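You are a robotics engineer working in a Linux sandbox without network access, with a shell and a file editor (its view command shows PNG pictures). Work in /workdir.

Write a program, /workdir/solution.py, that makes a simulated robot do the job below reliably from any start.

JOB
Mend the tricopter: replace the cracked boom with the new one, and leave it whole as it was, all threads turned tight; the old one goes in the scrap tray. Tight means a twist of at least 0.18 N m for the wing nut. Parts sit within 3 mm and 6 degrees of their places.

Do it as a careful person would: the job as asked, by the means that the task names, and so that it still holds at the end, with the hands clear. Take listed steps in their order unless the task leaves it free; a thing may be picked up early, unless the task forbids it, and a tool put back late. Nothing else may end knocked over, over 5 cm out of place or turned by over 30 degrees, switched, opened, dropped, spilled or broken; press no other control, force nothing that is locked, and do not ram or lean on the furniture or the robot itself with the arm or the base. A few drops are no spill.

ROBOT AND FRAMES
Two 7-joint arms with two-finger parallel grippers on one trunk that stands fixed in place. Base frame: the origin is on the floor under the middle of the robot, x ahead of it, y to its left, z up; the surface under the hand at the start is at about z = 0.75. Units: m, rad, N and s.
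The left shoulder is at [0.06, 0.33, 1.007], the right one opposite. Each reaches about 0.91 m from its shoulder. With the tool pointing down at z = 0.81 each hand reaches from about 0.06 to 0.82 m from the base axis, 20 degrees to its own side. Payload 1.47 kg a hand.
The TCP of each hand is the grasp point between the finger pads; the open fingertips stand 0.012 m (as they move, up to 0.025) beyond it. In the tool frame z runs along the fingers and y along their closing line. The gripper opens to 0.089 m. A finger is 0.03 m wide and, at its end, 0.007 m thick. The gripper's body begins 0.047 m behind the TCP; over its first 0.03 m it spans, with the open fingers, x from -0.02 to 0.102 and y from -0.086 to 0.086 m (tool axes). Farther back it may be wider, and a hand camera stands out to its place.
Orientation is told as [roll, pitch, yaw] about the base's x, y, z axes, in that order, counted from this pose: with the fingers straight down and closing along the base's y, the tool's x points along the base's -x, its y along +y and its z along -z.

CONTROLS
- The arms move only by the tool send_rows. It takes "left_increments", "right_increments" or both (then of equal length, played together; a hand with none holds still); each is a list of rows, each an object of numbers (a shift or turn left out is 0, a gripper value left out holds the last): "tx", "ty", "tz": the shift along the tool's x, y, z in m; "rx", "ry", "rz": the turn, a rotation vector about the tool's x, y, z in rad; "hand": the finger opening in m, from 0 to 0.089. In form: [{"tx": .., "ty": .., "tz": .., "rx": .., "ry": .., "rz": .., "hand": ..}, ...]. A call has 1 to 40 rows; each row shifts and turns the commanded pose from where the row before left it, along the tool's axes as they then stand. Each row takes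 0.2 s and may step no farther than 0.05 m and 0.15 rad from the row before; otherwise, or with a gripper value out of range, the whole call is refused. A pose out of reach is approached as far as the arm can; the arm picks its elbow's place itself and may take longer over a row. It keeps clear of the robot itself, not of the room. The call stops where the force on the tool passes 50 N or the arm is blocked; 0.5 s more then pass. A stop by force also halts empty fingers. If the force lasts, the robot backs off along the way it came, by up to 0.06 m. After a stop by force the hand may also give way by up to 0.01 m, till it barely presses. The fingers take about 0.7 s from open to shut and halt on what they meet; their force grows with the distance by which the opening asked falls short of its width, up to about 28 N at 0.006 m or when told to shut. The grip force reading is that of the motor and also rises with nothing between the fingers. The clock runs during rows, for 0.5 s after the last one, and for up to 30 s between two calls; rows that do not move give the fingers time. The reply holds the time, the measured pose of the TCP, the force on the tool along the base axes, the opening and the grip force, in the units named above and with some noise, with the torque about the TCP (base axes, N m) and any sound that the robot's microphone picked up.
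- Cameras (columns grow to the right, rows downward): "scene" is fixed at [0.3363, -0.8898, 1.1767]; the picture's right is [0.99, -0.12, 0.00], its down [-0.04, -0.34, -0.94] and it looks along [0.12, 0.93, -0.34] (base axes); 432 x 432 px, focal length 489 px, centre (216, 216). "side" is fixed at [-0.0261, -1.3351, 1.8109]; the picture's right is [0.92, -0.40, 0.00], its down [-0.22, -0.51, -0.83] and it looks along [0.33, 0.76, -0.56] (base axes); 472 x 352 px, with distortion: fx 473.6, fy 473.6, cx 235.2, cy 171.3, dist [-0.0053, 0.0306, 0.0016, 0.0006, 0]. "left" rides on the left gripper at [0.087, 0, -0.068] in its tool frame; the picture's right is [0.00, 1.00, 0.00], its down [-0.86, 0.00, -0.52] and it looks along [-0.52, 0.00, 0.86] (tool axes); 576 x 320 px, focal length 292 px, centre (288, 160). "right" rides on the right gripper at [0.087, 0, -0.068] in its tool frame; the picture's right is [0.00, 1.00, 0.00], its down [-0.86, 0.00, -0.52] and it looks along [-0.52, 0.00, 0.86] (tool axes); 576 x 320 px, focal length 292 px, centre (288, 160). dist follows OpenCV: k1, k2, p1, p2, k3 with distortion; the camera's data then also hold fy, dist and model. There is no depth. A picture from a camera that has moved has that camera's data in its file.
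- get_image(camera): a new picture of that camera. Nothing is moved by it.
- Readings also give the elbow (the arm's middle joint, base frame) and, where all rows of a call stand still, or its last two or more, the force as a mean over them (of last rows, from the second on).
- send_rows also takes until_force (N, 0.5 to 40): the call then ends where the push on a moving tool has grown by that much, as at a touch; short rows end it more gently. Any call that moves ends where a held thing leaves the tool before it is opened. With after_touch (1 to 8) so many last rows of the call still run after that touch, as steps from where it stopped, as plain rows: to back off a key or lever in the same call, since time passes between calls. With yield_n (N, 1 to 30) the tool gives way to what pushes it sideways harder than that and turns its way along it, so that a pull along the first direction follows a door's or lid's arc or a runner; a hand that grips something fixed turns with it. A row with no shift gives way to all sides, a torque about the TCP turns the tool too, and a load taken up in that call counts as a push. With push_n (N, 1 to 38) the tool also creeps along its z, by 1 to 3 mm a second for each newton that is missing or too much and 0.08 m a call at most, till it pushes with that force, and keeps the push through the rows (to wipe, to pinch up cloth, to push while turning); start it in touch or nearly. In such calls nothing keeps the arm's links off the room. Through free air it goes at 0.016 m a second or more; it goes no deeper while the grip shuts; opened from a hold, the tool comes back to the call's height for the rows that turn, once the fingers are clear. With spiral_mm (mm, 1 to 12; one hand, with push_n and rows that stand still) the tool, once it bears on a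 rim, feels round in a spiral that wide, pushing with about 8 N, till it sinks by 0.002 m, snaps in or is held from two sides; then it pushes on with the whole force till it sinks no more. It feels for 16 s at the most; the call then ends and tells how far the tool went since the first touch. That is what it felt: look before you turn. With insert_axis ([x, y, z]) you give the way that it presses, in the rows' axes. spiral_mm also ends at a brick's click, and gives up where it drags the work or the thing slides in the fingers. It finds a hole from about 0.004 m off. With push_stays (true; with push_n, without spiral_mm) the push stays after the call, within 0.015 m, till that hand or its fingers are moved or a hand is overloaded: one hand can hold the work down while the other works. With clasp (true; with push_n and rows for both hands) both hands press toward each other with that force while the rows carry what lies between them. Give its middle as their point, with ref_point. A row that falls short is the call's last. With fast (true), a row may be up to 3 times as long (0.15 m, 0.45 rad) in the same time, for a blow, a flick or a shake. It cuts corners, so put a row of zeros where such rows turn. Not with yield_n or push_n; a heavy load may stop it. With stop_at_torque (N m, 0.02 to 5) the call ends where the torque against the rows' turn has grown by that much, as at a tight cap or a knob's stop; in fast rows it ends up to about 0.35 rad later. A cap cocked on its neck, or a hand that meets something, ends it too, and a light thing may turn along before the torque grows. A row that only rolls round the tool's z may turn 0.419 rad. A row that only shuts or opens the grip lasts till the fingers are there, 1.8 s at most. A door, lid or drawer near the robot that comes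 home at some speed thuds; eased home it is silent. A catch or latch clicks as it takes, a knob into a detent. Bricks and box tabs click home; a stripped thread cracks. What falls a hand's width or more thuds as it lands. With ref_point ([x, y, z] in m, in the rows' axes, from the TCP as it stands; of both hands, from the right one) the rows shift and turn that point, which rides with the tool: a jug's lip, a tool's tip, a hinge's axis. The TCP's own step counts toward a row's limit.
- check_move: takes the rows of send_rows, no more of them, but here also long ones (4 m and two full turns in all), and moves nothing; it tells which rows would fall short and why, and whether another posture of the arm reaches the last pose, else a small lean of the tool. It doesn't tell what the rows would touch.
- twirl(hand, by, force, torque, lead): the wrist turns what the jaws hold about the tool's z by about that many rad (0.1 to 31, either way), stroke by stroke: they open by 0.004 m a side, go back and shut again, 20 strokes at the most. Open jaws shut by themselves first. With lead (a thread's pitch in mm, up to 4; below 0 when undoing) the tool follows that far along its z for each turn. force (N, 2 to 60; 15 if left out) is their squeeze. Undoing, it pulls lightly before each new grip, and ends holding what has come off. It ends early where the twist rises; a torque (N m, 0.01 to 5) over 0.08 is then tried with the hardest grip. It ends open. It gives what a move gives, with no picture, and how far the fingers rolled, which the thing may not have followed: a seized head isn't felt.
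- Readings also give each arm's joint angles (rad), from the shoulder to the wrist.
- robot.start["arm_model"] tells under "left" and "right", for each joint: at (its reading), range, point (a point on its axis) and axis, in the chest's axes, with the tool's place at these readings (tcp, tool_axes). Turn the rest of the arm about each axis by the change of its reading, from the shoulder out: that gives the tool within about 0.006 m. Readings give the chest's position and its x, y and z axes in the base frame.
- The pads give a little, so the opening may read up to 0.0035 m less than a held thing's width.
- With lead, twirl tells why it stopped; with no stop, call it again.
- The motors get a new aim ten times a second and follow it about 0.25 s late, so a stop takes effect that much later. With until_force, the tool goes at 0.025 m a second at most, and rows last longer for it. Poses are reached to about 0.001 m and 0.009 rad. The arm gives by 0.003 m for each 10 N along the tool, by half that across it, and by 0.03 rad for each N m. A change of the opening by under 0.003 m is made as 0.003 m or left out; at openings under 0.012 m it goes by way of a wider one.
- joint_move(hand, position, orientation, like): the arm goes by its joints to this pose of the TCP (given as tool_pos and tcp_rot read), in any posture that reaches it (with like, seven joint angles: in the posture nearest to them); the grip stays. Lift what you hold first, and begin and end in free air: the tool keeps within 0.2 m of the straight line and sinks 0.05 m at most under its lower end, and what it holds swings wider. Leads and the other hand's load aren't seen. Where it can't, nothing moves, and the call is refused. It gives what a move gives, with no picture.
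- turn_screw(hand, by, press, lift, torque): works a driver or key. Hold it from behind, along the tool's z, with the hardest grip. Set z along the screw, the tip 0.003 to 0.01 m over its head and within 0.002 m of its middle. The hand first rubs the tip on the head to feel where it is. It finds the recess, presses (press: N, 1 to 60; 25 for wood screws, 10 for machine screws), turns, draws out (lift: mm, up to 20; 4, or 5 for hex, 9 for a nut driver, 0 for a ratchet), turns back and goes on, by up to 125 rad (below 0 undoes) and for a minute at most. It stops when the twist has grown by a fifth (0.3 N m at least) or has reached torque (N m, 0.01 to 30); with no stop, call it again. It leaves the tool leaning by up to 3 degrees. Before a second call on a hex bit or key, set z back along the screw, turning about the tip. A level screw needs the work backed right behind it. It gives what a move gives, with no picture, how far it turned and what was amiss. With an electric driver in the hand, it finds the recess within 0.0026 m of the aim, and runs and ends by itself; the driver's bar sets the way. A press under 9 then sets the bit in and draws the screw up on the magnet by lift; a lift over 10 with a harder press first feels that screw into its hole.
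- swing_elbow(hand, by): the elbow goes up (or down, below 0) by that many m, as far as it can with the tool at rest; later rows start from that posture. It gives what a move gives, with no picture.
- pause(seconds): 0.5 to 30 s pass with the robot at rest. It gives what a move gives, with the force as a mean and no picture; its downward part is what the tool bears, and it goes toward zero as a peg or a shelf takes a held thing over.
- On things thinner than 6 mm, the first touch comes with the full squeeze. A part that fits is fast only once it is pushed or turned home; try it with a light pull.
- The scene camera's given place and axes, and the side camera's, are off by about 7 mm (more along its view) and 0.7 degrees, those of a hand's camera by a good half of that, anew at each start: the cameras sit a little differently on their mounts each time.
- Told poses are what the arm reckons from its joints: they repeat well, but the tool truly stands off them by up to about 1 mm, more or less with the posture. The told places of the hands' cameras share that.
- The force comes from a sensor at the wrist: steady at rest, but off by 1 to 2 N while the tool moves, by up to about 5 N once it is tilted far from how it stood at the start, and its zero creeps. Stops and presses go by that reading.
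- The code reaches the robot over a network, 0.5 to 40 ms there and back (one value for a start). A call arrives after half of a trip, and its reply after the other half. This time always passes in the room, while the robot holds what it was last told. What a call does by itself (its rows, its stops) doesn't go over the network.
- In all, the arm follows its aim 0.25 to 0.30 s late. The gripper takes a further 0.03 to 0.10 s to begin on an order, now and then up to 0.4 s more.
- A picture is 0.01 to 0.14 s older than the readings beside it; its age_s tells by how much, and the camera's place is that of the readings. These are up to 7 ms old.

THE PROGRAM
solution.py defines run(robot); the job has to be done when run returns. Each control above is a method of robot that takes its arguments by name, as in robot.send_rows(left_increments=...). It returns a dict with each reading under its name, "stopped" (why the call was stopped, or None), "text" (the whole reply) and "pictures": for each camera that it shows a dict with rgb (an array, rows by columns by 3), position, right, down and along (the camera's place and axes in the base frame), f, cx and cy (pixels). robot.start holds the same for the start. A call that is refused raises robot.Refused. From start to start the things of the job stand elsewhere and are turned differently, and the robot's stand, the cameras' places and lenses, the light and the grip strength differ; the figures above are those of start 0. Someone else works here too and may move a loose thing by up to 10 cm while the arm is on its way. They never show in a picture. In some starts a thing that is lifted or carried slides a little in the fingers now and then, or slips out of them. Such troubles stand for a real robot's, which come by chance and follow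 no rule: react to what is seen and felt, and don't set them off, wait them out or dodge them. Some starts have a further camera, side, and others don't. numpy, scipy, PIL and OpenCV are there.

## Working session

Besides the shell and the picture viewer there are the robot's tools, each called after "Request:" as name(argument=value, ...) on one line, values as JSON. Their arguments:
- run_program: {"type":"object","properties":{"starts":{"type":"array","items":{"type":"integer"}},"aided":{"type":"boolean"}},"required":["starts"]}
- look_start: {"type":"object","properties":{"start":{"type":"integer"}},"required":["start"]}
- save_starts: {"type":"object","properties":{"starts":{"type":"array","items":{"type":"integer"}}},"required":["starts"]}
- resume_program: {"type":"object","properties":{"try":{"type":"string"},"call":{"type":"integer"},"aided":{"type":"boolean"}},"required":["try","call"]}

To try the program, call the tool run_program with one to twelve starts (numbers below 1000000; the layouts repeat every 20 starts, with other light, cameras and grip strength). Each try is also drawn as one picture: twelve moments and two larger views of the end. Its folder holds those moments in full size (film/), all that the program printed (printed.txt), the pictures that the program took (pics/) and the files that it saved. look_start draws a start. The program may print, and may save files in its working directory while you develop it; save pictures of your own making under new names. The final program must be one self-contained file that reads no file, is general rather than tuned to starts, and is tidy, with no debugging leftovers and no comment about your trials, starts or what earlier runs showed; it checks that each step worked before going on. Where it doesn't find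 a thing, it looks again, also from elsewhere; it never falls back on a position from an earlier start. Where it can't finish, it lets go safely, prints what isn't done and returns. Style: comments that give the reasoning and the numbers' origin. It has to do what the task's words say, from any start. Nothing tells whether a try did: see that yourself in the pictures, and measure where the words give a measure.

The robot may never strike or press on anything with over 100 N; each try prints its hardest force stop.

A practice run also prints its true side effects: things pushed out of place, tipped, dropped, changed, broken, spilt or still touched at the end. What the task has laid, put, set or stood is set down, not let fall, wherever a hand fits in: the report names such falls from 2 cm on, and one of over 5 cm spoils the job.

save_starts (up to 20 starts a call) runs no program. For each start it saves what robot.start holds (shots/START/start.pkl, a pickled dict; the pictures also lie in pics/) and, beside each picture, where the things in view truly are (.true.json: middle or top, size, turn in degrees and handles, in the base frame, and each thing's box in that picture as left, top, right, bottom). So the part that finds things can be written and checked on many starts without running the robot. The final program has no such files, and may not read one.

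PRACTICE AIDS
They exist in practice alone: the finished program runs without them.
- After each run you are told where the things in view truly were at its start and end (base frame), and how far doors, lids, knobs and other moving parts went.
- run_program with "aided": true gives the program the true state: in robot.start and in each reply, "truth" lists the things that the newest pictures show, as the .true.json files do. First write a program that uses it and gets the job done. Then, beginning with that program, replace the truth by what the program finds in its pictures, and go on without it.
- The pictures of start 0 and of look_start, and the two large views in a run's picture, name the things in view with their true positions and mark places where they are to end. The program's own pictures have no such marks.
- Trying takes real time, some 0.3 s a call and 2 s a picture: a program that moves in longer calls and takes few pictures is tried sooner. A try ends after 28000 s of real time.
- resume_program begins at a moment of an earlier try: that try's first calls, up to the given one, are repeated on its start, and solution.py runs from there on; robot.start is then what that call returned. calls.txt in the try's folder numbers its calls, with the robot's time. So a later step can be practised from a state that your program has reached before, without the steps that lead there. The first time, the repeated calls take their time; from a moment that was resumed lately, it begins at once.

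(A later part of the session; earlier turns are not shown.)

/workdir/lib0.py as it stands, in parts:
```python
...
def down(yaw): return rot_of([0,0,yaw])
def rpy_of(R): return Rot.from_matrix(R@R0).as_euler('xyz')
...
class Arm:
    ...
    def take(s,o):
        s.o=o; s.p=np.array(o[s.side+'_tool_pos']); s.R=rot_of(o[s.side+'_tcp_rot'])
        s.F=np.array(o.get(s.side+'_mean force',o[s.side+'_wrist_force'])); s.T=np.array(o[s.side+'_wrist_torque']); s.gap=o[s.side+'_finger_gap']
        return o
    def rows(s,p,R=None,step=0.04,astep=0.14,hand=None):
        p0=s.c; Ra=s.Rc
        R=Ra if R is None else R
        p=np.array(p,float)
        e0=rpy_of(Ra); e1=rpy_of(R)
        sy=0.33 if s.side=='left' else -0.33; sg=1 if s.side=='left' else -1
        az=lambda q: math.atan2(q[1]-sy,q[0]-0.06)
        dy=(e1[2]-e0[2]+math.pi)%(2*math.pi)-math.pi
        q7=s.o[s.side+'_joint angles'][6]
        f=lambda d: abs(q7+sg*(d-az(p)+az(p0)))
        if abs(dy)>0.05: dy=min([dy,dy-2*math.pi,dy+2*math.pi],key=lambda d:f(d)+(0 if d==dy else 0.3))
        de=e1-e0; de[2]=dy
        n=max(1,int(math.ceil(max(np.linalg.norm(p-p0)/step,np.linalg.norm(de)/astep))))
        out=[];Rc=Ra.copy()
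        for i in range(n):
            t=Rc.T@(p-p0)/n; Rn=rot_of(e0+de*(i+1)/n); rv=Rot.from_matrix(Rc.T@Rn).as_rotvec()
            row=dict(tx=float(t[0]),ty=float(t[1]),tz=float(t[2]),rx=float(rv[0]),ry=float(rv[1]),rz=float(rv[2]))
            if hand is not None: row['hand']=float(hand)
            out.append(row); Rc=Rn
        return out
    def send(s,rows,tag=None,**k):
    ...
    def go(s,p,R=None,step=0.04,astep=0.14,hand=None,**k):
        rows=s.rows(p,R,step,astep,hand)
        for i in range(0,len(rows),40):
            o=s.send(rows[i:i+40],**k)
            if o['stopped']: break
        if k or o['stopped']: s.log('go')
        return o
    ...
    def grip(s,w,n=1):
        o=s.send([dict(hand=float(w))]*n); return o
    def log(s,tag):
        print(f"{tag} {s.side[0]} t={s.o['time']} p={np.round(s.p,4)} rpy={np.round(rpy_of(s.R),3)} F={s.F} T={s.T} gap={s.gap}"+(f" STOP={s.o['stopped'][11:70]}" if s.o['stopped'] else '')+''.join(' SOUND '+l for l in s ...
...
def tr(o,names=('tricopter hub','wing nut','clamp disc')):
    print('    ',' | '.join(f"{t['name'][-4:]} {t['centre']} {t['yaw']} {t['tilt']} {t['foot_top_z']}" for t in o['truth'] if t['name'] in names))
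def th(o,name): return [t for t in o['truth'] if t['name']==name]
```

```bash
cd /workdir; cat > e8.py <<'E'
def run(robot):
    R=Arm(robot,'right'); L=Arm(robot,'left')
    def pic(c,*a):
        o=robot.get_image(camera=c); tr(o,*a); return o
    hub=np.array([0.4398,-0.042,0.0])
    pic('right',('wing nut',))
    L.take(R.o); L.grip(0.05); L.go(L.c+[0,0,0.08]); L.go([0.35,0.3,1.0])
    y0=0.65-math.pi+math.pi/2
    R.go(hub+[0,0,0.83],down(y0))
    R.go(hub+[0,0,0.815],until_force=2,step=0.001); pic('right')
    for k in range(18):
        o=R.send([dict(rz=math.pi/10,tz=0.0005/10)]*10,'turn',stop_at_torque=0.06); 
        if k<3 or o['stopped']: pic('right')
        if o['stopped']: break
        if k<3:
            R.send([dict(tz=-0.002),{},{},{}],'pull')
            R.send([dict(tz=0.002)])
        R.grip(0.045)
        R.go(hub+[0,0,R.c[2]],down(y0),astep=0.4)
        R.grip(0)
    def curve(sg,n,lim):
        out=[]
        for k in range(n):
            R.send([dict(rz=0.05*sg),{},{}]); out.append((round(rpy_of(R.R)[2],2),float(R.T[2]),round(float(R.F[2]),1)))
            if abs(R.T[2])>lim: break
        print(' '.join(f'{a}:{b}/{c}' for a,b,c in out)); pic('right')
    R.go(R.c-[0,0,0.01],until_force=15,step=0.001); pic('right')
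    curve(1,20,0.3)
    R.grip(0.045); R.go(hub+[0,0,0.817]); R.grip(0); R.log('regrip'); pic('right')
    R.go(R.c-[0,0,0.01],until_force=15,step=0.001);
    curve(-1,16,1)
    curve(1,20,0.3)
    R.grip(0.045); pic('right',('boom','cracked boom','tricopter hub'))
E
cat lib0.py e8.py > solution.py; sed -i 's/n=max(1,int(math.ceil(max(np.linalg.norm(p-p0)\/step,np.linalg.norm(de)\/astep))))/if np.linalg.norm(p-p0)>0.003 or np.abs(de[:2]).max()>0.003: astep=min(astep,0.14)\n        n=max(1,int(math.ceil(max(np.linalg.norm(p-p0)\/step,np.linalg.norm(de)\/astep))))/' lib0.py; cat lib0.py e8.py > solution.py
```

```text
(no output)
```

Request:
resume_program(try="006_start0", call=173, aided=true)

```text
start 0: the program ran to its end; ended at 279 s after 91 calls; force stops 0; side effects: none; picture: runs/010_start0/film.png
truly, at the start (base frame, m): tricopter hub middle [0.412, -0.032, 0.769], turned -110.0 degrees; boom middle [0.51, -0.319, 0.774], turned 38.0 degrees; boom middle [0.515, -0.068, 0.774], turned -20.0 degrees; boom middle [0.425, 0.036, 0.774], turned 100.0 degrees; clamp disc middle [0.44, -0.042, 0.774], turned -110.0 degrees; wing nut middle [0.44, -0.042, 0.791], turned -110.0 degrees; cracked boom middle [0.379, -0.093, 0.774], turned -140.0 degrees; tri scrap top [0.623, 0.141, 0.754], turned 94.0 degrees; scrap tray middle [0.623, 0.141, 0.765], turned 94.0 degrees; leaflet middle [0.85, 0.128, 0.883], turned -81.0 degrees
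truly, at the end (base frame, m): tricopter hub middle [0.412, -0.031, 0.769], turned -111.0 degrees; boom middle [0.51, -0.319, 0.774], turned 38.0 degrees; boom middle [0.514, -0.07, 0.774], turned -20.0 degrees; boom middle [0.426, 0.036, 0.774], turned 100.0 degrees; clamp disc middle [0.44, -0.042, 0.774], turned -108.0 degrees; wing nut middle [0.439, -0.042, 0.795], turned -15.0 degrees; cracked boom middle [0.378, -0.093, 0.774], turned -140.0 degrees; tri scrap top [0.623, 0.141, 0.754], turned 94.0 degrees; scrap tray middle [0.623, 0.141, 0.765], turned 94.0 degrees; leaflet middle [0.85, 0.128, 0.883], turned -81.0 degrees
8] | disc [0.44, -0.042, 0.774] -108.0 0 [0.768, 0.78] |  nut [0.44, -0.042, 0.795] 53.0 0 [0.785, 0.806]
go r t=208.9 p=[ 0.4412 -0.0413  0.8223] rpy=[-0.003  0.004 -2.213] F=[-0.3 -0.8  1.1] T=[0.05 0.01 0.01] gap=0.0041 STOP=row 10 (right hand): the force on the tool changed by as mu
      hub [0.413, -0.031, 0.769] -111.0 0 [0.75, 0.788] | disc [0.441, -0.041, 0.774] -108.0 0 [0.768, 0.78] |  nut [0.441, -0.041, 0.795] 53.0 0 [0.785, 0.806]
-2.26:0.0/0.0 -2.31:0.03/0.1 -2.36:0.02/0.0 -2.4:0.03/0.0 -2.46:0.02/0.1 -2.51:0.03/0.2 -2.55:0.01/-0.0 -2.61:0.03/0.1 -2.66:0.02/0.1 -2.71:0.01/-0.0 -2.76:0.02/0.1 -2.81:0.03/0.1 -2.85:0.03/0.0 -2.91:0.02/0.1 -2.96:0.04/0.1 -3.01:0.02/0.1 -3.06:0.04/0.1 -3.1:0.02/0.1 3.12:0.02/0.0 3.08:0.04/0.2
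      hub [0.412, -0.031, 0.769] -112.0 0 [0.75, 0.789] | disc [0.44, -0.042, 0.774] -109.0 0 [0.768, 0.78] |  nut [0.439, -0.042, 0.795] -4.0 0 [0.785, 0.806]
regrip r t=234.6 p=[ 0.4393 -0.0432  0.8168] rpy=[-0.007 -0.002  3.077] F=[ 0.17 -0.08  0.12] T=[ 0.03  0.03 -0.01] gap=0.0155
      hub [0.412, -0.032, 0.769] -112.0 0 [0.75, 0.788] | disc [0.44, -0.043, 0.774] -109.0 0 [0.768, 0.78] |  nut [0.439, -0.043, 0.795] -4.0 0 [0.785, 0.806]
go r t=237.0 p=[ 0.4397 -0.0427  0.8167] rpy=[-0.007 -0.002  3.077] F=[ 0.  -0.5  0.3] T=[0.06 0.02 0.  ] gap=0.0155 STOP=row 9 (right hand): the force on the tool changed by as muc
3.12:0.0/-0.0 -3.11:0.0/0.2 -3.06:0.0/0.2 -3.01:-0.02/0.0 -2.96:-0.01/0.1 -2.91:-0.01/0.0 -2.86:0.01/0.1 -2.81:-0.01/0.0 -2.76:0.01/-0.0 -2.71:-0.02/0.0 -2.66:0.0/-0.0 -2.61:-0.02/-0.1 -2.56:0.0/0.1 -2.51:0.0/0.0 -2.46:-0.01/0.0 -2.41:-0.01/0.0
      hub [0.412, -0.031, 0.769] -111.0 0 [0.75, 0.788] | disc [0.44, -0.042, 0.774] -108.0 0 [0.768, 0.78] |  nut [0.439, -0.042, 0.795] 42.0 0 [0.785, 0.806]
-2.46:0.03/0.0 -2.51:0.01/0.0 -2.55:0.02/0.0 -2.61:0.02/0.1 -2.66:0.03/0.0 -2.71:0.01/0.0 -2.75:0.03/-0.0 -2.81:0.02/0.1 -2.85:0.05/0.0 -2.91:0.02/0.0 -2.96:0.02/0.0 -3.0:0.02/0.1 -3.06:0.03/0.0 -3.11:0.03/-0.0 3.13:0.02/0.1 3.08:0.04/0.0 3.03:0.02/-0.1 2.98:0.04/0.0 2.93:0.02/-0.0 2.87:0.03/0.0
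      hub [0.412, -0.031, 0.769] -111.0 0 [0.75, 0.788] | disc [0.44, -0.042, 0.774] -108.0 0 [0.768, 0.78] |  nut [0.439, -0.042, 0.795] -15.0 0 [0.784, 0.806]
      hub [0.412, -0.031, 0.769] -111.0 0 [0.75, 0.788] | boom [0.51, -0.319, 0.774] 38.0 0 [0.749, 0.798] | boom [0.514, -0.07, 0.774] -20.0 0 [0.75, 0.798] | boom [0.426, 0.036, 0.774] 100.0 0 [0.75, 0.798] | boom [0.378, -0.093, 0.774] -140.0 0 [0.75, 0.798]
```

```bash
cd /workdir && ls && cat lib0.py && cat e8.py
```

```text
e1.py
e2.py
e3.py
e4.py
e5.py
e6.py
e7.py
e8.py
lib0.py
lst.py
mont.py
pics
runs
shots
solution.py
start0
v
import numpy as np, math, pickle
from scipy.spatial.transform import Rotation as Rot
np.set_printoptions(suppress=True,linewidth=200)
R0=np.diag([-1.,1.,-1.])
def rot_of(rpy): return Rot.from_euler('xyz',rpy).as_matrix()@R0
def down(yaw): return rot_of([0,0,yaw])
def rpy_of(R): return Rot.from_matrix(R@R0).as_euler('xyz')
def U(a): return np.array([math.cos(a),math.sin(a),0])
def tip(gap):
    s=0.035465-(0.0889-gap)/2
    return 0.012+math.sqrt(0.055**2-s*s)-0.042039
class Arm:
    def __init__(s,robot,side):
        s.r=robot; s.side=side; s.take(robot.start); s.sync()
    def sync(s): s.c=s.p.copy(); s.Rc=s.R.copy()
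    def take(s,o):
        s.o=o; s.p=np.array(o[s.side+'_tool_pos']); s.R=rot_of(o[s.side+'_tcp_rot'])
        s.F=np.array(o.get(s.side+'_mean force',o[s.side+'_wrist_force'])); s.T=np.array(o[s.side+'_wrist_torque']); s.gap=o[s.side+'_finger_gap']
        return o
    def rows(s,p,R=None,step=0.04,astep=0.14,hand=None):
        p0=s.c; Ra=s.Rc
        R=Ra if R is None else R
        p=np.array(p,float)
        e0=rpy_of(Ra); e1=rpy_of(R)
        sy=0.33 if s.side=='left' else -0.33; sg=1 if s.side=='left' else -1
        az=lambda q: math.atan2(q[1]-sy,q[0]-0.06)
        dy=(e1[2]-e0[2]+math.pi)%(2*math.pi)-math.pi
        q7=s.o[s.side+'_joint angles'][6]
        f=lambda d: abs(q7+sg*(d-az(p)+az(p0)))
        if abs(dy)>0.05: dy=min([dy,dy-2*math.pi,dy+2*math.pi],key=lambda d:f(d)+(0 if d==dy else 0.3))
        de=e1-e0; de[2]=dy
        if np.linalg.norm(p-p0)>0.003 or np.abs(de[:2]).max()>0.003: astep=min(astep,0.14)
        n=max(1,int(math.ceil(max(np.linalg.norm(p-p0)/step,np.linalg.norm(de)/astep))))
        out=[];Rc=Ra.copy()
        for i in range(n):
            t=Rc.T@(p-p0)/n; Rn=rot_of(e0+de*(i+1)/n); rv=Rot.from_matrix(Rc.T@Rn).as_rotvec()
            row=dict(tx=float(t[0]),ty=float(t[1]),tz=float(t[2]),rx=float(rv[0]),ry=float(rv[1]),rz=float(rv[2]))
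            if hand is not None: row['hand']=float(hand)
            out.append(row); Rc=Rn
        return out
    def send(s,rows,tag=None,**k):
        o=s.take(s.r.send_rows(**{s.side+'_increments':rows},**k))
        for r in rows:
            s.c=s.c+s.Rc@np.array([r.get(a,0) for a in ('tx','ty','tz')]); s.Rc=s.Rc@Rot.from_rotvec([r.get(a,0) for a in ('rx','ry','rz')]).as_matrix()
        if o['stopped'] or 'push_n' in k: s.sync()
        if tag: s.log(tag)
        if np.linalg.norm(s.p-s.c)>0.005 or Rot.from_matrix(s.Rc.T@s.R).magnitude()>0.06:
            print(o['text']); raise RuntimeError('short')
        return o
    def go(s,p,R=None,step=0.04,astep=0.14,hand=None,**k):
        rows=s.rows(p,R,step,astep,hand)
        for i in range(0,len(rows),40):
            o=s.send(rows[i:i+40],**k)
            if o['stopped']: break
        if k or o['stopped']: s.log('go')
        return o
    def fine(s,p,R=None):
        s.go(p,R)
        e=np.array(p)-s.p
        if np.abs(e).max()>0.0007:
            s.c=s.p.copy(); s.go(p,R)
    def grip(s,w,n=1):
        o=s.send([dict(hand=float(w))]*n); return o
    def log(s,tag):
        print(f"{tag} {s.side[0]} t={s.o['time']} p={np.round(s.p,4)} rpy={np.round(rpy_of(s.R),3)} F={s.F} T={s.T} gap={s.gap}"+(f" STOP={s.o['stopped'][11:70]}" if s.o['stopped'] else '')+''.join(' SOUND '+l for l in s.o['text'].split('\n') if 'sound' in l or 'heard' in l))
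    def look_at(s,target,yaw,dist,elev):
        """camera looks at target from azimuth yaw (direction of view), elev rad below horizontal"""
        R=rot_of([0,elev-math.atan2(0.8559,0.5172),yaw])
        along=R@np.array([-0.5172,0,0.8559])
        c=np.array(target)-dist*along
        return c-R@np.array([0.087,0,-0.068]),R
def tr(o,names=('tricopter hub','wing nut','clamp disc')):
    print('    ',' | '.join(f"{t['name'][-4:]} {t['centre']} {t['yaw']} {t['tilt']} {t['foot_top_z']}" for t in o['truth'] if t['name'] in names))
def th(o,name): return [t for t in o['truth'] if t['name']==name]
def run(robot):
    R=Arm(robot,'right'); L=Arm(robot,'left')
    def pic(c,*a):
        o=robot.get_image(camera=c); tr(o,*a); return o
    hub=np.array([0.4398,-0.042,0.0])
    pic('right',('wing nut',))
    L.take(R.o); L.grip(0.05); L.go(L.c+[0,0,0.08]); L.go([0.35,0.3,1.0])
    y0=0.65-math.pi+math.pi/2
    R.go(hub+[0,0,0.83],down(y0))
    R.go(hub+[0,0,0.815],until_force=2,step=0.001); pic('right')
    for k in range(18):
        o=R.send([dict(rz=math.pi/10,tz=0.0005/10)]*10,'turn',stop_at_torque=0.06); 
        if k<3 or o['stopped']: pic('right')
        if o['stopped']: break
        if k<3:
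            R.send([dict(tz=-0.002),{},{},{}],'pull')
            R.send([dict(tz=0.002)])
        R.grip(0.045)
        R.go(hub+[0,0,R.c[2]],down(y0),astep=0.4)
        R.grip(0)
    def curve(sg,n,lim):
        out=[]
        for k in range(n):
            R.send([dict(rz=0.05*sg),{},{}]); out.append((round(rpy_of(R.R)[2],2),float(R.T[2]),round(float(R.F[2]),1)))
            if abs(R.T[2])>lim: break
        print(' '.join(f'{a}:{b}/{c}' for a,b,c in out)); pic('right')
    R.go(R.c-[0,0,0.01],until_force=15,step=0.001); pic('right')
    curve(1,20,0.3)
    R.grip(0.045); R.go(hub+[0,0,0.817]); R.grip(0); R.log('regrip'); pic('right')
    R.go(R.c-[0,0,0.01],until_force=15,step=0.001);
    curve(-1,16,1)
    curve(1,20,0.3)
    R.grip(0.045); pic('right',('boom','cracked boom','tricopter hub'))
```

```bash
cd /workdir && ls runs && cut -c1-220 runs/010_start0/printed.txt | head -90
```

```text
002_start0
003_start0
004_start0
005_start0
006_start0
007_start0
008_start0
009_start0
010_start0
      nut [0.44, -0.042, 0.819] 70.0 1 [0.808, 0.83]
go r t=181.5 p=[ 0.4398 -0.041   0.8234] rpy=[-0.    -0.003 -0.927] F=[ 0.   0.4 -0.4] T=[-0.08 -0.03 -0.01] gap=0.0041 STOP=row 9 (right hand): the force on the tool changed by as muc
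      hub [0.412, -0.031, 0.769] -109.0 0 [0.75, 0.788] | disc [0.44, -0.04, 0.774] -107.0 0 [0.768, 0.78] |  nut [0.44, -0.041, 0.797] 127.0 0 [0.786, 0.807]
turn r t=186.5 p=[ 0.4398 -0.0415  0.8229] rpy=[-0.002 -0.002  2.218] F=[ 0.1 -0.5  0.2] T=[0.02 0.06 0.02] gap=0.0041
      hub [0.413, -0.03, 0.769] -111.0 0 [0.75, 0.788] | disc [0.44, -0.041, 0.774] -109.0 0 [0.768, 0.78] |  nut [0.44, -0.041, 0.796] -53.0 0 [0.785, 0.807]
pull r t=187.8 p=[ 0.4397 -0.0416  0.8241] rpy=[-0.004  0.     2.218] F=[ 0.   -0.26 -2.69] T=[-0.02 -0.02  0.01] gap=0.0041
turn r t=196.4 p=[ 0.4402 -0.0419  0.8228] rpy=[-0.002 -0.002  2.225] F=[-0.5  1.6  2.7] T=[-0.12 -0.13  0.03] gap=0.0041
      hub [0.413, -0.031, 0.769] -111.0 0 [0.75, 0.789] | disc [0.441, -0.041, 0.774] -109.0 0 [0.768, 0.78] |  nut [0.441, -0.042, 0.796] 128.0 0 [0.785, 0.807]
pull r t=198.6 p=[ 0.4403 -0.0421  0.8237] rpy=[ 0.    -0.005  2.229] F=[ 0.09 -0.05 -0.12] T=[-0.01 -0.06  0.03] gap=0.0041
turn r t=206.5 p=[ 0.44   -0.0422  0.8222] rpy=[-0.005  0.002 -2.213] F=[-0.1  0.   1. ] T=[ 0.01 -0.03  0.01] gap=0.0041 STOP=row 6 (right hand): the torque grew by the amount asked; th
      hub [0.412, -0.032, 0.769] -111.0 0 [0.75, 0.788] | disc [0.44, -0.042, 0.774] -108.0 0 [0.768, 0.78] |  nut [0.44, -0.042, 0.795] 53.0 0 [0.785, 0.806]
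go r t=208.9 p=[ 0.4412 -0.0413  0.8223] rpy=[-0.003  0.004 -2.213] F=[-0.3 -0.8  1.1] T=[0.05 0.01 0.01] gap=0.0041 STOP=row 10 (right hand): the force on the tool changed by as mu
      hub [0.413, -0.031, 0.769] -111.0 0 [0.75, 0.788] | disc [0.441, -0.041, 0.774] -108.0 0 [0.768, 0.78] |  nut [0.441, -0.041, 0.795] 53.0 0 [0.785, 0.806]
-2.26:0.0/0.0 -2.31:0.03/0.1 -2.36:0.02/0.0 -2.4:0.03/0.0 -2.46:0.02/0.1 -2.51:0.03/0.2 -2.55:0.01/-0.0 -2.61:0.03/0.1 -2.66:0.02/0.1 -2.71:0.01/-0.0 -2.76:0.02/0.1 -2.81:0.03/0.1 -2.85:0.03/0.0 -2.91:0.02/0.1 -2.96:0.04
      hub [0.412, -0.031, 0.769] -112.0 0 [0.75, 0.789] | disc [0.44, -0.042, 0.774] -109.0 0 [0.768, 0.78] |  nut [0.439, -0.042, 0.795] -4.0 0 [0.785, 0.806]
regrip r t=234.6 p=[ 0.4393 -0.0432  0.8168] rpy=[-0.007 -0.002  3.077] F=[ 0.17 -0.08  0.12] T=[ 0.03  0.03 -0.01] gap=0.0155
      hub [0.412, -0.032, 0.769] -112.0 0 [0.75, 0.788] | disc [0.44, -0.043, 0.774] -109.0 0 [0.768, 0.78] |  nut [0.439, -0.043, 0.795] -4.0 0 [0.785, 0.806]
go r t=237.0 p=[ 0.4397 -0.0427  0.8167] rpy=[-0.007 -0.002  3.077] F=[ 0.  -0.5  0.3] T=[0.06 0.02 0.  ] gap=0.0155 STOP=row 9 (right hand): the force on the tool changed by as muc
3.12:0.0/-0.0 -3.11:0.0/0.2 -3.06:0.0/0.2 -3.01:-0.02/0.0 -2.96:-0.01/0.1 -2.91:-0.01/0.0 -2.86:0.01/0.1 -2.81:-0.01/0.0 -2.76:0.01/-0.0 -2.71:-0.02/0.0 -2.66:0.0/-0.0 -2.61:-0.02/-0.1 -2.56:0.0/0.1 -2.51:0.0/0.0 -2.46:-
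      hub [0.412, -0.031, 0.769] -111.0 0 [0.75, 0.788] | disc [0.44, -0.042, 0.774] -108.0 0 [0.768, 0.78] |  nut [0.439, -0.042, 0.795] 42.0 0 [0.785, 0.806]
-2.46:0.03/0.0 -2.51:0.01/0.0 -2.55:0.02/0.0 -2.61:0.02/0.1 -2.66:0.03/0.0 -2.71:0.01/0.0 -2.75:0.03/-0.0 -2.81:0.02/0.1 -2.85:0.05/0.0 -2.91:0.02/0.0 -2.96:0.02/0.0 -3.0:0.02/0.1 -3.06:0.03/0.0 -3.11:0.03/-0.0 3.13:0.02
      hub [0.412, -0.031, 0.769] -111.0 0 [0.75, 0.788] | disc [0.44, -0.042, 0.774] -108.0 0 [0.768, 0.78] |  nut [0.439, -0.042, 0.795] -15.0 0 [0.784, 0.806]
      hub [0.412, -0.031, 0.769] -111.0 0 [0.75, 0.788] | boom [0.51, -0.319, 0.774] 38.0 0 [0.749, 0.798] | boom [0.514, -0.07, 0.774] -20.0 0 [0.75, 0.798] | boom [0.426, 0.036, 0.774] 100.0 0 [0.75, 0.798] | boom [0.3
```

```bash
cd /workdir && cat > e9.py <<'EOF'
def run(robot):
    R=Arm(robot,'right'); L=Arm(robot,'left')
    def pic(c,*a):
        o=robot.get_image(camera=c); tr(o,*a); return o
    nut=th(robot.start,'wing nut')[0]; hub=np.array(nut['centre'][:2]+[0]); y=math.radians(nut['yaw'])
    az=math.atan2(hub[1]+0.33,hub[0]-0.06)
    y0=min([y+k*math.pi for k in range(-3,4)],key=lambda a:abs(a-(az-math.pi-0.6)))
    L.grip(0.05); L.go(L.c+[0,0,0.08]); L.go([0.35,0.3,1.0])
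    R.take(L.o)
    R.go(hub+[0,0,0.86],down(y0),hand=0.045); pic('right')
    R.go(hub+[0,0,0.817]); R.grip(0); R.log('pinch')
    def curve(sg,n,lim,d=0.05,**k):
        out=[]
        for i in range(n):
            o=R.send([dict(rz=d*sg),{},{}],**k); out.append((round(rpy_of(R.R)[2],2),float(R.T[2]),round(float(R.F[2]),1),round(R.p[2],4)))
            if abs(R.T[2])>lim or o['stopped']: break
        print(' '.join(f'{a}:{b}/{c}' for a,b,c,z in out),out[-1][3],o['stopped']); pic('right')
    o=R.send([{}]*5,'push',push_n=15); print(o['text'][:300])
    curve(-1,12,1,push_n=15)
    curve(1,24,0.33,push_n=15)
    curve(-1,12,1,push_n=15)
    o=R.send([dict(rz=0.05)]*24,'tight',push_n=15,stop_at_torque=0.25); pic('right')
    o=R.send([{}]*3,'rest')
    R.grip(0.045); pic('right',('boom','cracked boom','tricopter hub'))
EOF
cat lib0.py e9.py > solution.py
```

```text
(no output)
```

Request:
run_program(starts=[0], aided=true)

```text
start 0: the program ran to its end; ended at 71 s after 64 calls; force stops 0; side effects: none; picture: runs/011_start0/film.png
truly, at the start (base frame, m): tricopter hub middle [0.412, -0.032, 0.769], turned -110.0 degrees; boom middle [0.51, -0.319, 0.774], turned 38.0 degrees; boom middle [0.515, -0.068, 0.774], turned -20.0 degrees; boom middle [0.425, 0.036, 0.774], turned 100.0 degrees; clamp disc middle [0.44, -0.042, 0.774], turned -110.0 degrees; wing nut middle [0.44, -0.042, 0.791], turned -110.0 degrees; cracked boom middle [0.379, -0.093, 0.774], turned -140.0 degrees; tri scrap top [0.623, 0.141, 0.754], turned 94.0 degrees; scrap tray middle [0.623, 0.141, 0.765], turned 94.0 degrees; leaflet middle [0.85, 0.128, 0.883], turned -81.0 degrees
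truly, at the end (base frame, m): tricopter hub middle [0.414, -0.031, 0.769], turned -109.0 degrees; boom middle [0.51, -0.319, 0.774], turned 38.0 degrees; boom middle [0.517, -0.067, 0.774], turned -19.0 degrees; boom middle [0.427, 0.037, 0.774], turned 101.0 degrees; clamp disc middle [0.442, -0.041, 0.774], turned -109.0 degrees; wing nut middle [0.442, -0.041, 0.791], turned -130.0 degrees; cracked boom middle [0.382, -0.092, 0.774], turned -139.0 degrees; tri scrap top [0.623, 0.141, 0.754], turned 94.0 degrees; scrap tray middle [0.623, 0.141, 0.765], turned 94.0 degrees; leaflet middle [0.85, 0.128, 0.883], turned -81.0 degrees
09] T=[0.   0.02 0.04] gap=0.0041
push r t=10.9 p=[ 0.4417 -0.0413  0.8166] rpy=[-0.002  0.005 -1.92 ] F=[-3.84 -2.93 13.87] T=[-0.08  0.1   0.01] gap=0.0041
time: 10.9
left_tool_pos: [0.3494, 0.2994, 1.0001]
left_tcp_rot: [0.0, 0.0, 0.0]
left_wrist_force: [0.0, -0.1, -0.1]
left_mean force: [-0.03, -0.19, -0.03]
left_wrist_torque: [0.03, 0.0, 0.0]
left_finger_gap: 0.05
left_gripper_force: 0.0
left_joint angles: [1.038, -0.892, -0.682, 2.48, -0.518, 1.445
-1.87:-0.07/14.5 -1.82:-0.07/14.8 -1.77:-0.05/14.8 -1.72:-0.07/15.2 -1.67:-0.03/15.6 -1.62:-0.03/15.4 -1.58:-0.04/15.3 -1.52:-0.04/15.2 -1.47:-0.02/14.8 -1.43:-0.04/14.8 -1.38:-0.02/15.4 -1.32:-0.03/15.3 0.8164 None
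      hub [0.414, -0.031, 0.769] -109.0 0 [0.75, 0.788] | disc [0.442, -0.04, 0.774] -110.0 0 [0.768, 0.78] |  nut [0.442, -0.041, 0.791] -76.0 0 [0.78, 0.801]
-1.37:0.03/15.1 -1.42:0.04/14.4 -1.47:0.02/14.3 -1.52:0.05/15.6 -1.57:0.04/14.8 -1.62:0.05/14.3 -1.67:0.05/14.5 -1.72:0.06/14.7 -1.77:0.06/15.2 -1.81:0.08/14.8 -1.87:0.1/15.1 -1.92:0.1/15.7 -1.96:0.1/15.7 -2.01:0.11/15.3 -2.07:0.13/15.4 -2.11:0.14/15.2 -2.16:0.14/14.7 -2.21:0.17/13.6 -2.27:0.16/15.4 -2.31:0.19/15.7 -2.37:0.24/15.6 -2.41:0.23/14.4 -2.46:0.24/15.1 -2.51:0.28/15.2 0.8154 None
      hub [0.415, -0.03, 0.769] -110.0 0 [0.75, 0.788] | disc [0.442, -0.041, 0.774] -109.0 0 [0.768, 0.78] |  nut [0.442, -0.04, 0.791] -143.0 0 [0.78, 0.801]
-2.47:-0.09/14.0 -2.43:-0.19/15.4 -2.38:-0.19/15.2 -2.33:-0.17/14.9 -2.28:-0.14/15.1 -2.22:-0.13/15.0 -2.18:-0.14/15.1 -2.13:-0.16/15.2 -2.08:-0.15/15.0 -2.02:-0.13/15.0 -1.97:-0.11/14.9 -1.92:-0.09/14.8 0.8152 None
      hub [0.415, -0.03, 0.769] -110.0 0 [0.75, 0.788] | disc [0.442, -0.041, 0.774] -110.0 0 [0.768, 0.78] |  nut [0.442, -0.04, 0.791] -111.0 0 [0.78, 0.801]
tight r t=69.2 p=[ 0.4423 -0.0408  0.8152] rpy=[ 0.002  0.007 -2.273] F=[ 0.2 -0.5  0.8] T=[-0.03  0.07 -0.05] gap=0.0041 STOP=row 9 (right hand): the torque grew by the amount asked; th
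      hub [0.414, -0.031, 0.769] -109.0 0 [0.75, 0.788] | disc [0.442, -0.041, 0.774] -109.0 0 [0.768, 0.78] |  nut [0.442, -0.041, 0.791] -130.0 0 [0.78, 0.801]
rest r t=70.3 p=[ 0.4423 -0.0407  0.8152] rpy=[ 0.002  0.007 -2.273] F=[-0.35 -0.98  0.76] T=[-0.04  0.05 -0.03] gap=0.0041
      hub [0.414, -0.031, 0.769] -109.0 0 [0.75, 0.788] | boom [0.51, -0.319, 0.774] 38.0 0 [0.749, 0.798] | boom [0.517, -0.067, 0.774] -19.0 0 [0.75, 0.798] | boom [0.427, 0.037, 0.774] 101.0 0 [0.75, 0.798] | boom [0.382, -0.092, 0.774] -139.0 0 [0.75, 0.798]
```

```bash
cd /workdir && cat > e10.py <<'EOF'
def run(robot):
    R=Arm(robot,'right'); L=Arm(robot,'left')
    def pic(c,*a):
        o=robot.get_image(camera=c); tr(o,*a); return o
    nut=th(robot.start,'wing nut')[0]; hub=np.array(nut['centre'][:2]+[0]); y=math.radians(nut['yaw'])
    az=math.atan2(hub[1]+0.33,hub[0]-0.06)
    y0=min([y+k*math.pi for k in range(-3,4)],key=lambda a:abs(a-(az-math.pi+0.6)))
    L.grip(0.05); L.go(L.c+[0,0,0.08]); L.go([0.35,0.3,1.0])
    R.take(L.o)
    R.go(hub+[0,0,0.86],down(y0),hand=0.045); pic('right')
    R.go(hub+[0,0,0.817]); R.grip(0); R.log('pinch')
    def curve(sg,n,lim,d=0.05,**k):
        out=[]
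        for i in range(n):
            o=R.send([dict(rz=d*sg),{},{}],**k); out.append((round(rpy_of(R.R)[2],2),float(R.T[2]),round(float(R.F[2]),1),R.gap))
            s=[l for l in o['text'].split('\n') if 'sound' in l or 'heard' in l or 'crack' in l]
            if s: print(s)
            if abs(R.T[2])>lim or o['stopped']: break
        print(' '.join(f'{a}:{b}' for a,b,c,z in out),out[-1][2:],o['stopped']); pic('right')
    o=R.send([{}]*5,'push',push_n=22)
    curve(-1,8,1,push_n=22)
    curve(1,26,0.9,d=0.1,push_n=22)
    R.grip(0.045); pic('right',('boom','cracked boom','tricopter hub'))
EOF
cat lib0.py e10.py > solution.py
python3 - <<'EOF'
import json,glob
for n in range(20):
    f=glob.glob(f'/workdir/shots/{n}/pics/*right*.true.json')[0]
    d=json.load(open(f)); d=d if isinstance(d,list) else d.get('things',d)
    if n==0: print(json.dumps(d)[:600])
    print(n,[(t['name'][-4:],t['foot_top_z'],t['size']) for t in d if t['name'] in('clamp disc','wing nut')],len(glob.glob(f'/workdir/shots/{n}/pics/*side*.png')))
EOF
```

```text
[{"name": "tricopter hub", "centre": [0.412, -0.032, 0.769], "size": [0.1, 0.145, 0.038], "yaw": -110.0, "tilt": 0, "foot_top_z": [0.75, 0.788], "box": [358, 0, 461, 115]}, {"name": "boom", "centre": [0.51, -0.319, 0.774], "size": [0.135, 0.034, 0.048], "yaw": 38.0, "tilt": 0, "foot_top_z": [0.749, 0.798], "box": [134, 90, 223, 177]}, {"name": "boom", "centre": [0.515, -0.068, 0.774], "size": [0.135, 0.034, 0.048], "yaw": -20.0, "tilt": 0, "foot_top_z": [0.75, 0.798], "box": [336, 99, 390, 184]}, {"name": "boom", "centre": [0.425, 0.036, 0.774], "size": [0.135, 0.034, 0.048], "yaw": 100.0, "ti
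0 [('disc', [0.768, 0.78], [0.055, 0.055, 0.012]), (' nut', [0.78, 0.801], [0.035, 0.016, 0.022])] 1
1 [('disc', [0.768, 0.78], [0.055, 0.055, 0.012]), (' nut', [0.78, 0.801], [0.035, 0.016, 0.022])] 1
2 [('disc', [0.768, 0.78], [0.055, 0.055, 0.012]), (' nut', [0.78, 0.801], [0.035, 0.016, 0.022])] 1
3 [('disc', [0.768, 0.78], [0.055, 0.055, 0.012]), (' nut', [0.78, 0.801], [0.035, 0.016, 0.022])] 1
4 [('disc', [0.768, 0.78], [0.055, 0.055, 0.012]), (' nut', [0.78, 0.801], [0.035, 0.016, 0.022])] 1
5 [('disc', [0.768, 0.78], [0.055, 0.055, 0.012]), (' nut', [0.78, 0.801], [0.035, 0.016, 0.022])] 1
6 [('disc', [0.768, 0.78], [0.055, 0.055, 0.012]), (' nut', [0.78, 0.801], [0.035, 0.016, 0.022])] 1
7 [('disc', [0.768, 0.78], [0.055, 0.055, 0.012]), (' nut', [0.78, 0.801], [0.035, 0.016, 0.022])] 1
8 [('disc', [0.768, 0.78], [0.055, 0.055, 0.012]), (' nut', [0.78, 0.801], [0.035, 0.016, 0.022])] 1
9 [('disc', [0.768, 0.78], [0.055, 0.055, 0.012]), (' nut', [0.78, 0.801], [0.035, 0.016, 0.022])] 1
10 [('disc', [0.768, 0.78], [0.055, 0.055, 0.012]), (' nut', [0.78, 0.801], [0.035, 0.016, 0.022])] 1
11 [('disc', [0.768, 0.78], [0.055, 0.055, 0.012]), (' nut', [0.78, 0.801], [0.035, 0.016, 0.022])] 1
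12 [('disc', [0.768, 0.78], [0.055, 0.055, 0.012]), (' nut', [0.78, 0.801], [0.035, 0.016, 0.022])] 1
13 [('disc', [0.768, 0.78], [0.055, 0.055, 0.012]), (' nut', [0.78, 0.801], [0.035, 0.016, 0.022])] 1
14 [('disc', [0.768, 0.78], [0.055, 0.055, 0.012]), (' nut', [0.78, 0.801], [0.035, 0.016, 0.022])] 1
15 [('disc', [0.768, 0.78], [0.055, 0.055, 0.012]), (' nut', [0.78, 0.801], [0.035, 0.016, 0.022])] 1
16 [('disc', [0.768, 0.78], [0.055, 0.055, 0.012]), (' nut', [0.78, 0.801], [0.035, 0.016, 0.022])] 1
17 [('disc', [0.768, 0.78], [0.055, 0.055, 0.012]), (' nut', [0.78, 0.801], [0.035, 0.016, 0.022])] 1
18 [('disc', [0.768, 0.78], [0.055, 0.055, 0.012]), (' nut', [0.78, 0.801], [0.035, 0.016, 0.022])] 1
19 [('disc', [0.768, 0.78], [0.055, 0.055, 0.012]), (' nut', [0.78, 0.801], [0.035, 0.016, 0.022])] 1
```

Request:
run_program(starts=[0,3], aided=true)

```text
start 0: the program ran to its end; ended at 51 s after 46 calls; force stops 0; side effects: none; picture: runs/012_start0/film.png
truly, at the start (base frame, m): tricopter hub middle [0.412, -0.032, 0.769], turned -110.0 degrees; boom middle [0.51, -0.319, 0.774], turned 38.0 degrees; boom middle [0.515, -0.068, 0.774], turned -20.0 degrees; boom middle [0.425, 0.036, 0.774], turned 100.0 degrees; clamp disc middle [0.44, -0.042, 0.774], turned -110.0 degrees; wing nut middle [0.44, -0.042, 0.791], turned -110.0 degrees; cracked boom middle [0.379, -0.093, 0.774], turned -140.0 degrees; tri scrap top [0.623, 0.141, 0.754], turned 94.0 degrees; scrap tray middle [0.623, 0.141, 0.765], turned 94.0 degrees; leaflet middle [0.85, 0.128, 0.883], turned -81.0 degrees
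truly, at the end (base frame, m): tricopter hub middle [0.436, -0.01, 0.769], turned -164.0 degrees; boom middle [0.51, -0.319, 0.774], turned 38.0 degrees; boom middle [0.466, -0.115, 0.774], turned -74.0 degrees; boom middle [0.499, 0.019, 0.774], turned 47.0 degrees; clamp disc middle [0.444, -0.039, 0.774], turned -164.0 degrees; wing nut middle [0.444, -0.039, 0.791], turned 126.0 degrees; cracked boom middle [0.367, -0.02, 0.774], turned 168.0 degrees; tri scrap top [0.623, 0.141, 0.754], turned 94.0 degrees; scrap tray middle [0.623, 0.141, 0.765], turned 94.0 degrees; leaflet middle [0.85, 0.128, 0.883], turned -81.0 degrees
      hub [0.412, -0.032, 0.769] -110.0 0 [0.75, 0.788] | disc [0.44, -0.042, 0.774] -110.0 0 [0.768, 0.78] |  nut [0.44, -0.042, 0.791] -110.0 0 [0.78, 0.801]
pinch r t=9.4 p=[ 0.4402 -0.0422  0.8167] rpy=[-0.002  0.003 -1.918] F=[ 0.09 -0.12  0.09] T=[0.   0.02 0.04] gap=0.0041
push r t=10.9 p=[ 0.4421 -0.041   0.8165] rpy=[-0.002  0.009 -1.918] F=[-5.04 -3.9  18.79] T=[-0.1   0.15  0.02] gap=0.0041
-1.88:-0.07 -1.82:-0.08 -1.78:-0.06 -1.73:-0.07 -1.67:-0.04 -1.62:-0.04 -1.57:-0.04 -1.52:-0.05 (21.7, 0.0041) None
      hub [0.415, -0.031, 0.769] -110.0 0 [0.75, 0.788] | disc [0.442, -0.04, 0.774] -110.0 0 [0.768, 0.78] |  nut [0.442, -0.04, 0.791] -87.0 0 [0.78, 0.801]
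-1.62:0.05 -1.72:0.06 -1.82:0.07 -1.92:0.11 -2.02:0.13 -2.12:0.14 -2.22:0.17 -2.31:0.2 -2.41:0.24 -2.51:0.36 -2.6:0.39 -2.7:0.46 -2.8:0.51 -2.9:0.43 -3.0:0.48 -3.1:0.55 3.08:0.45 2.98:0.48 2.88:0.43 2.78:0.41 2.68:0.52 2.58:0.44 2.48:0.57 2.39:0.58 2.29:0.7 2.18:0.69 (22.0, 0.0043) None
      hub [0.437, -0.01, 0.769] -164.0 0 [0.75, 0.788] | disc [0.444, -0.038, 0.774] -163.0 0 [0.768, 0.78] |  nut [0.445, -0.038, 0.791] 126.0 0 [0.78, 0.801]
      hub [0.436, -0.01, 0.769] -164.0 0 [0.75, 0.788] | boom [0.51, -0.319, 0.774] 38.0 0 [0.749, 0.798] | boom [0.466, -0.115, 0.774] -74.0 1 [0.75, 0.799] | boom [0.499, 0.019, 0.774] 47.0 0 [0.75, 0.798] | boom [0.367, -0.02, 0.774] 168.0 0 [0.75, 0.798]

start 3: the program ran to its end; ended at 52 s after 46 calls; force stops 0; side effects: none; picture: runs/012_start3/film.png
truly, at the start (base frame, m): tricopter hub middle [0.51, -0.155, 0.769], turned -102.0 degrees; boom middle [0.641, -0.018, 0.774], turned 154.0 degrees; boom middle [0.616, -0.177, 0.774], turned -12.0 degrees; boom middle [0.514, -0.086, 0.774], turned 108.0 degrees; clamp disc middle [0.539, -0.161, 0.774], turned -102.0 degrees; wing nut middle [0.539, -0.161, 0.791], turned -102.0 degrees; cracked boom middle [0.486, -0.22, 0.774], turned -132.0 degrees; tri scrap top [0.732, 0.245, 0.754], turned -112.0 degrees; scrap tray middle [0.732, 0.245, 0.765], turned -112.0 degrees
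truly, at the end (base frame, m): tricopter hub middle [0.529, -0.131, 0.769], turned -153.0 degrees; boom middle [0.641, -0.018, 0.774], turned 154.0 degrees; boom middle [0.58, -0.227, 0.774], turned -62.0 degrees; boom middle [0.584, -0.089, 0.774], turned 59.0 degrees; clamp disc middle [0.542, -0.157, 0.774], turned -152.0 degrees; wing nut middle [0.543, -0.157, 0.791], turned 134.0 degrees; cracked boom middle [0.463, -0.155, 0.774], turned 180.0 degrees; tri scrap top [0.732, 0.245, 0.754], turned -112.0 degrees; leaflet middle [0.853, -0.115, 0.883], turned -97.0 degrees; scrap tray middle [0.732, 0.245, 0.765], turned -112.0 degrees
      hub [0.51, -0.155, 0.769] -102.0 0 [0.75, 0.788] | disc [0.539, -0.161, 0.774] -102.0 0 [0.768, 0.78] |  nut [0.539, -0.161, 0.791] -102.0 0 [0.78, 0.801]
pinch r t=9.7 p=[ 0.5388 -0.1602  0.817 ] rpy=[-0.002  0.003 -1.777] F=[-0.42 -0.12  0.48] T=[-0.02 -0.04 -0.01] gap=0.0039
push r t=11.3 p=[ 0.5408 -0.1592  0.817 ] rpy=[ 0.006  0.003 -1.777] F=[-5.79 -3.27 18.76] T=[-0.12  0.14  0.01] gap=0.0039
-1.73:-0.09 -1.68:-0.07 -1.63:-0.07 -1.58:-0.04 -1.53:-0.04 -1.48:-0.04 -1.43:-0.02 -1.38:-0.04 (22.9, 0.0039) None
      hub [0.512, -0.154, 0.769] -101.0 0 [0.75, 0.788] | disc [0.541, -0.159, 0.774] -101.0 0 [0.768, 0.78] |  nut [0.541, -0.16, 0.791] -79.0 0 [0.78, 0.801]
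-1.48:0.04 -1.58:0.05 -1.67:0.06 -1.77:0.09 -1.87:0.11 -1.97:0.14 -2.07:0.2 -2.17:0.18 -2.27:0.23 -2.37:0.26 -2.47:0.32 -2.57:0.45 -2.66:0.51 -2.76:0.55 -2.86:0.51 -2.96:0.52 -3.06:0.55 3.12:0.46 3.02:0.53 2.92:0.51 2.82:0.49 2.73:0.67 2.63:0.69 2.53:0.61 2.43:0.6 2.32:0.52 (22.0, 0.0045) None
      hub [0.53, -0.131, 0.769] -152.0 0 [0.75, 0.788] | disc [0.543, -0.157, 0.774] -152.0 0 [0.768, 0.78] |  nut [0.544, -0.156, 0.791] 134.0 0 [0.78, 0.801]
      hub [0.529, -0.131, 0.769] -153.0 0 [0.75, 0.788] | boom [0.641, -0.018, 0.774] 154.0 0 [0.749, 0.798] | boom [0.58, -0.227, 0.774] -62.0 1 [0.75, 0.799] | boom [0.584, -0.089, 0.774] 59.0 0 [0.75, 0.798] | boom [0.463, -0.155, 0.774] 180.0 0 [0.75, 0.798]
```

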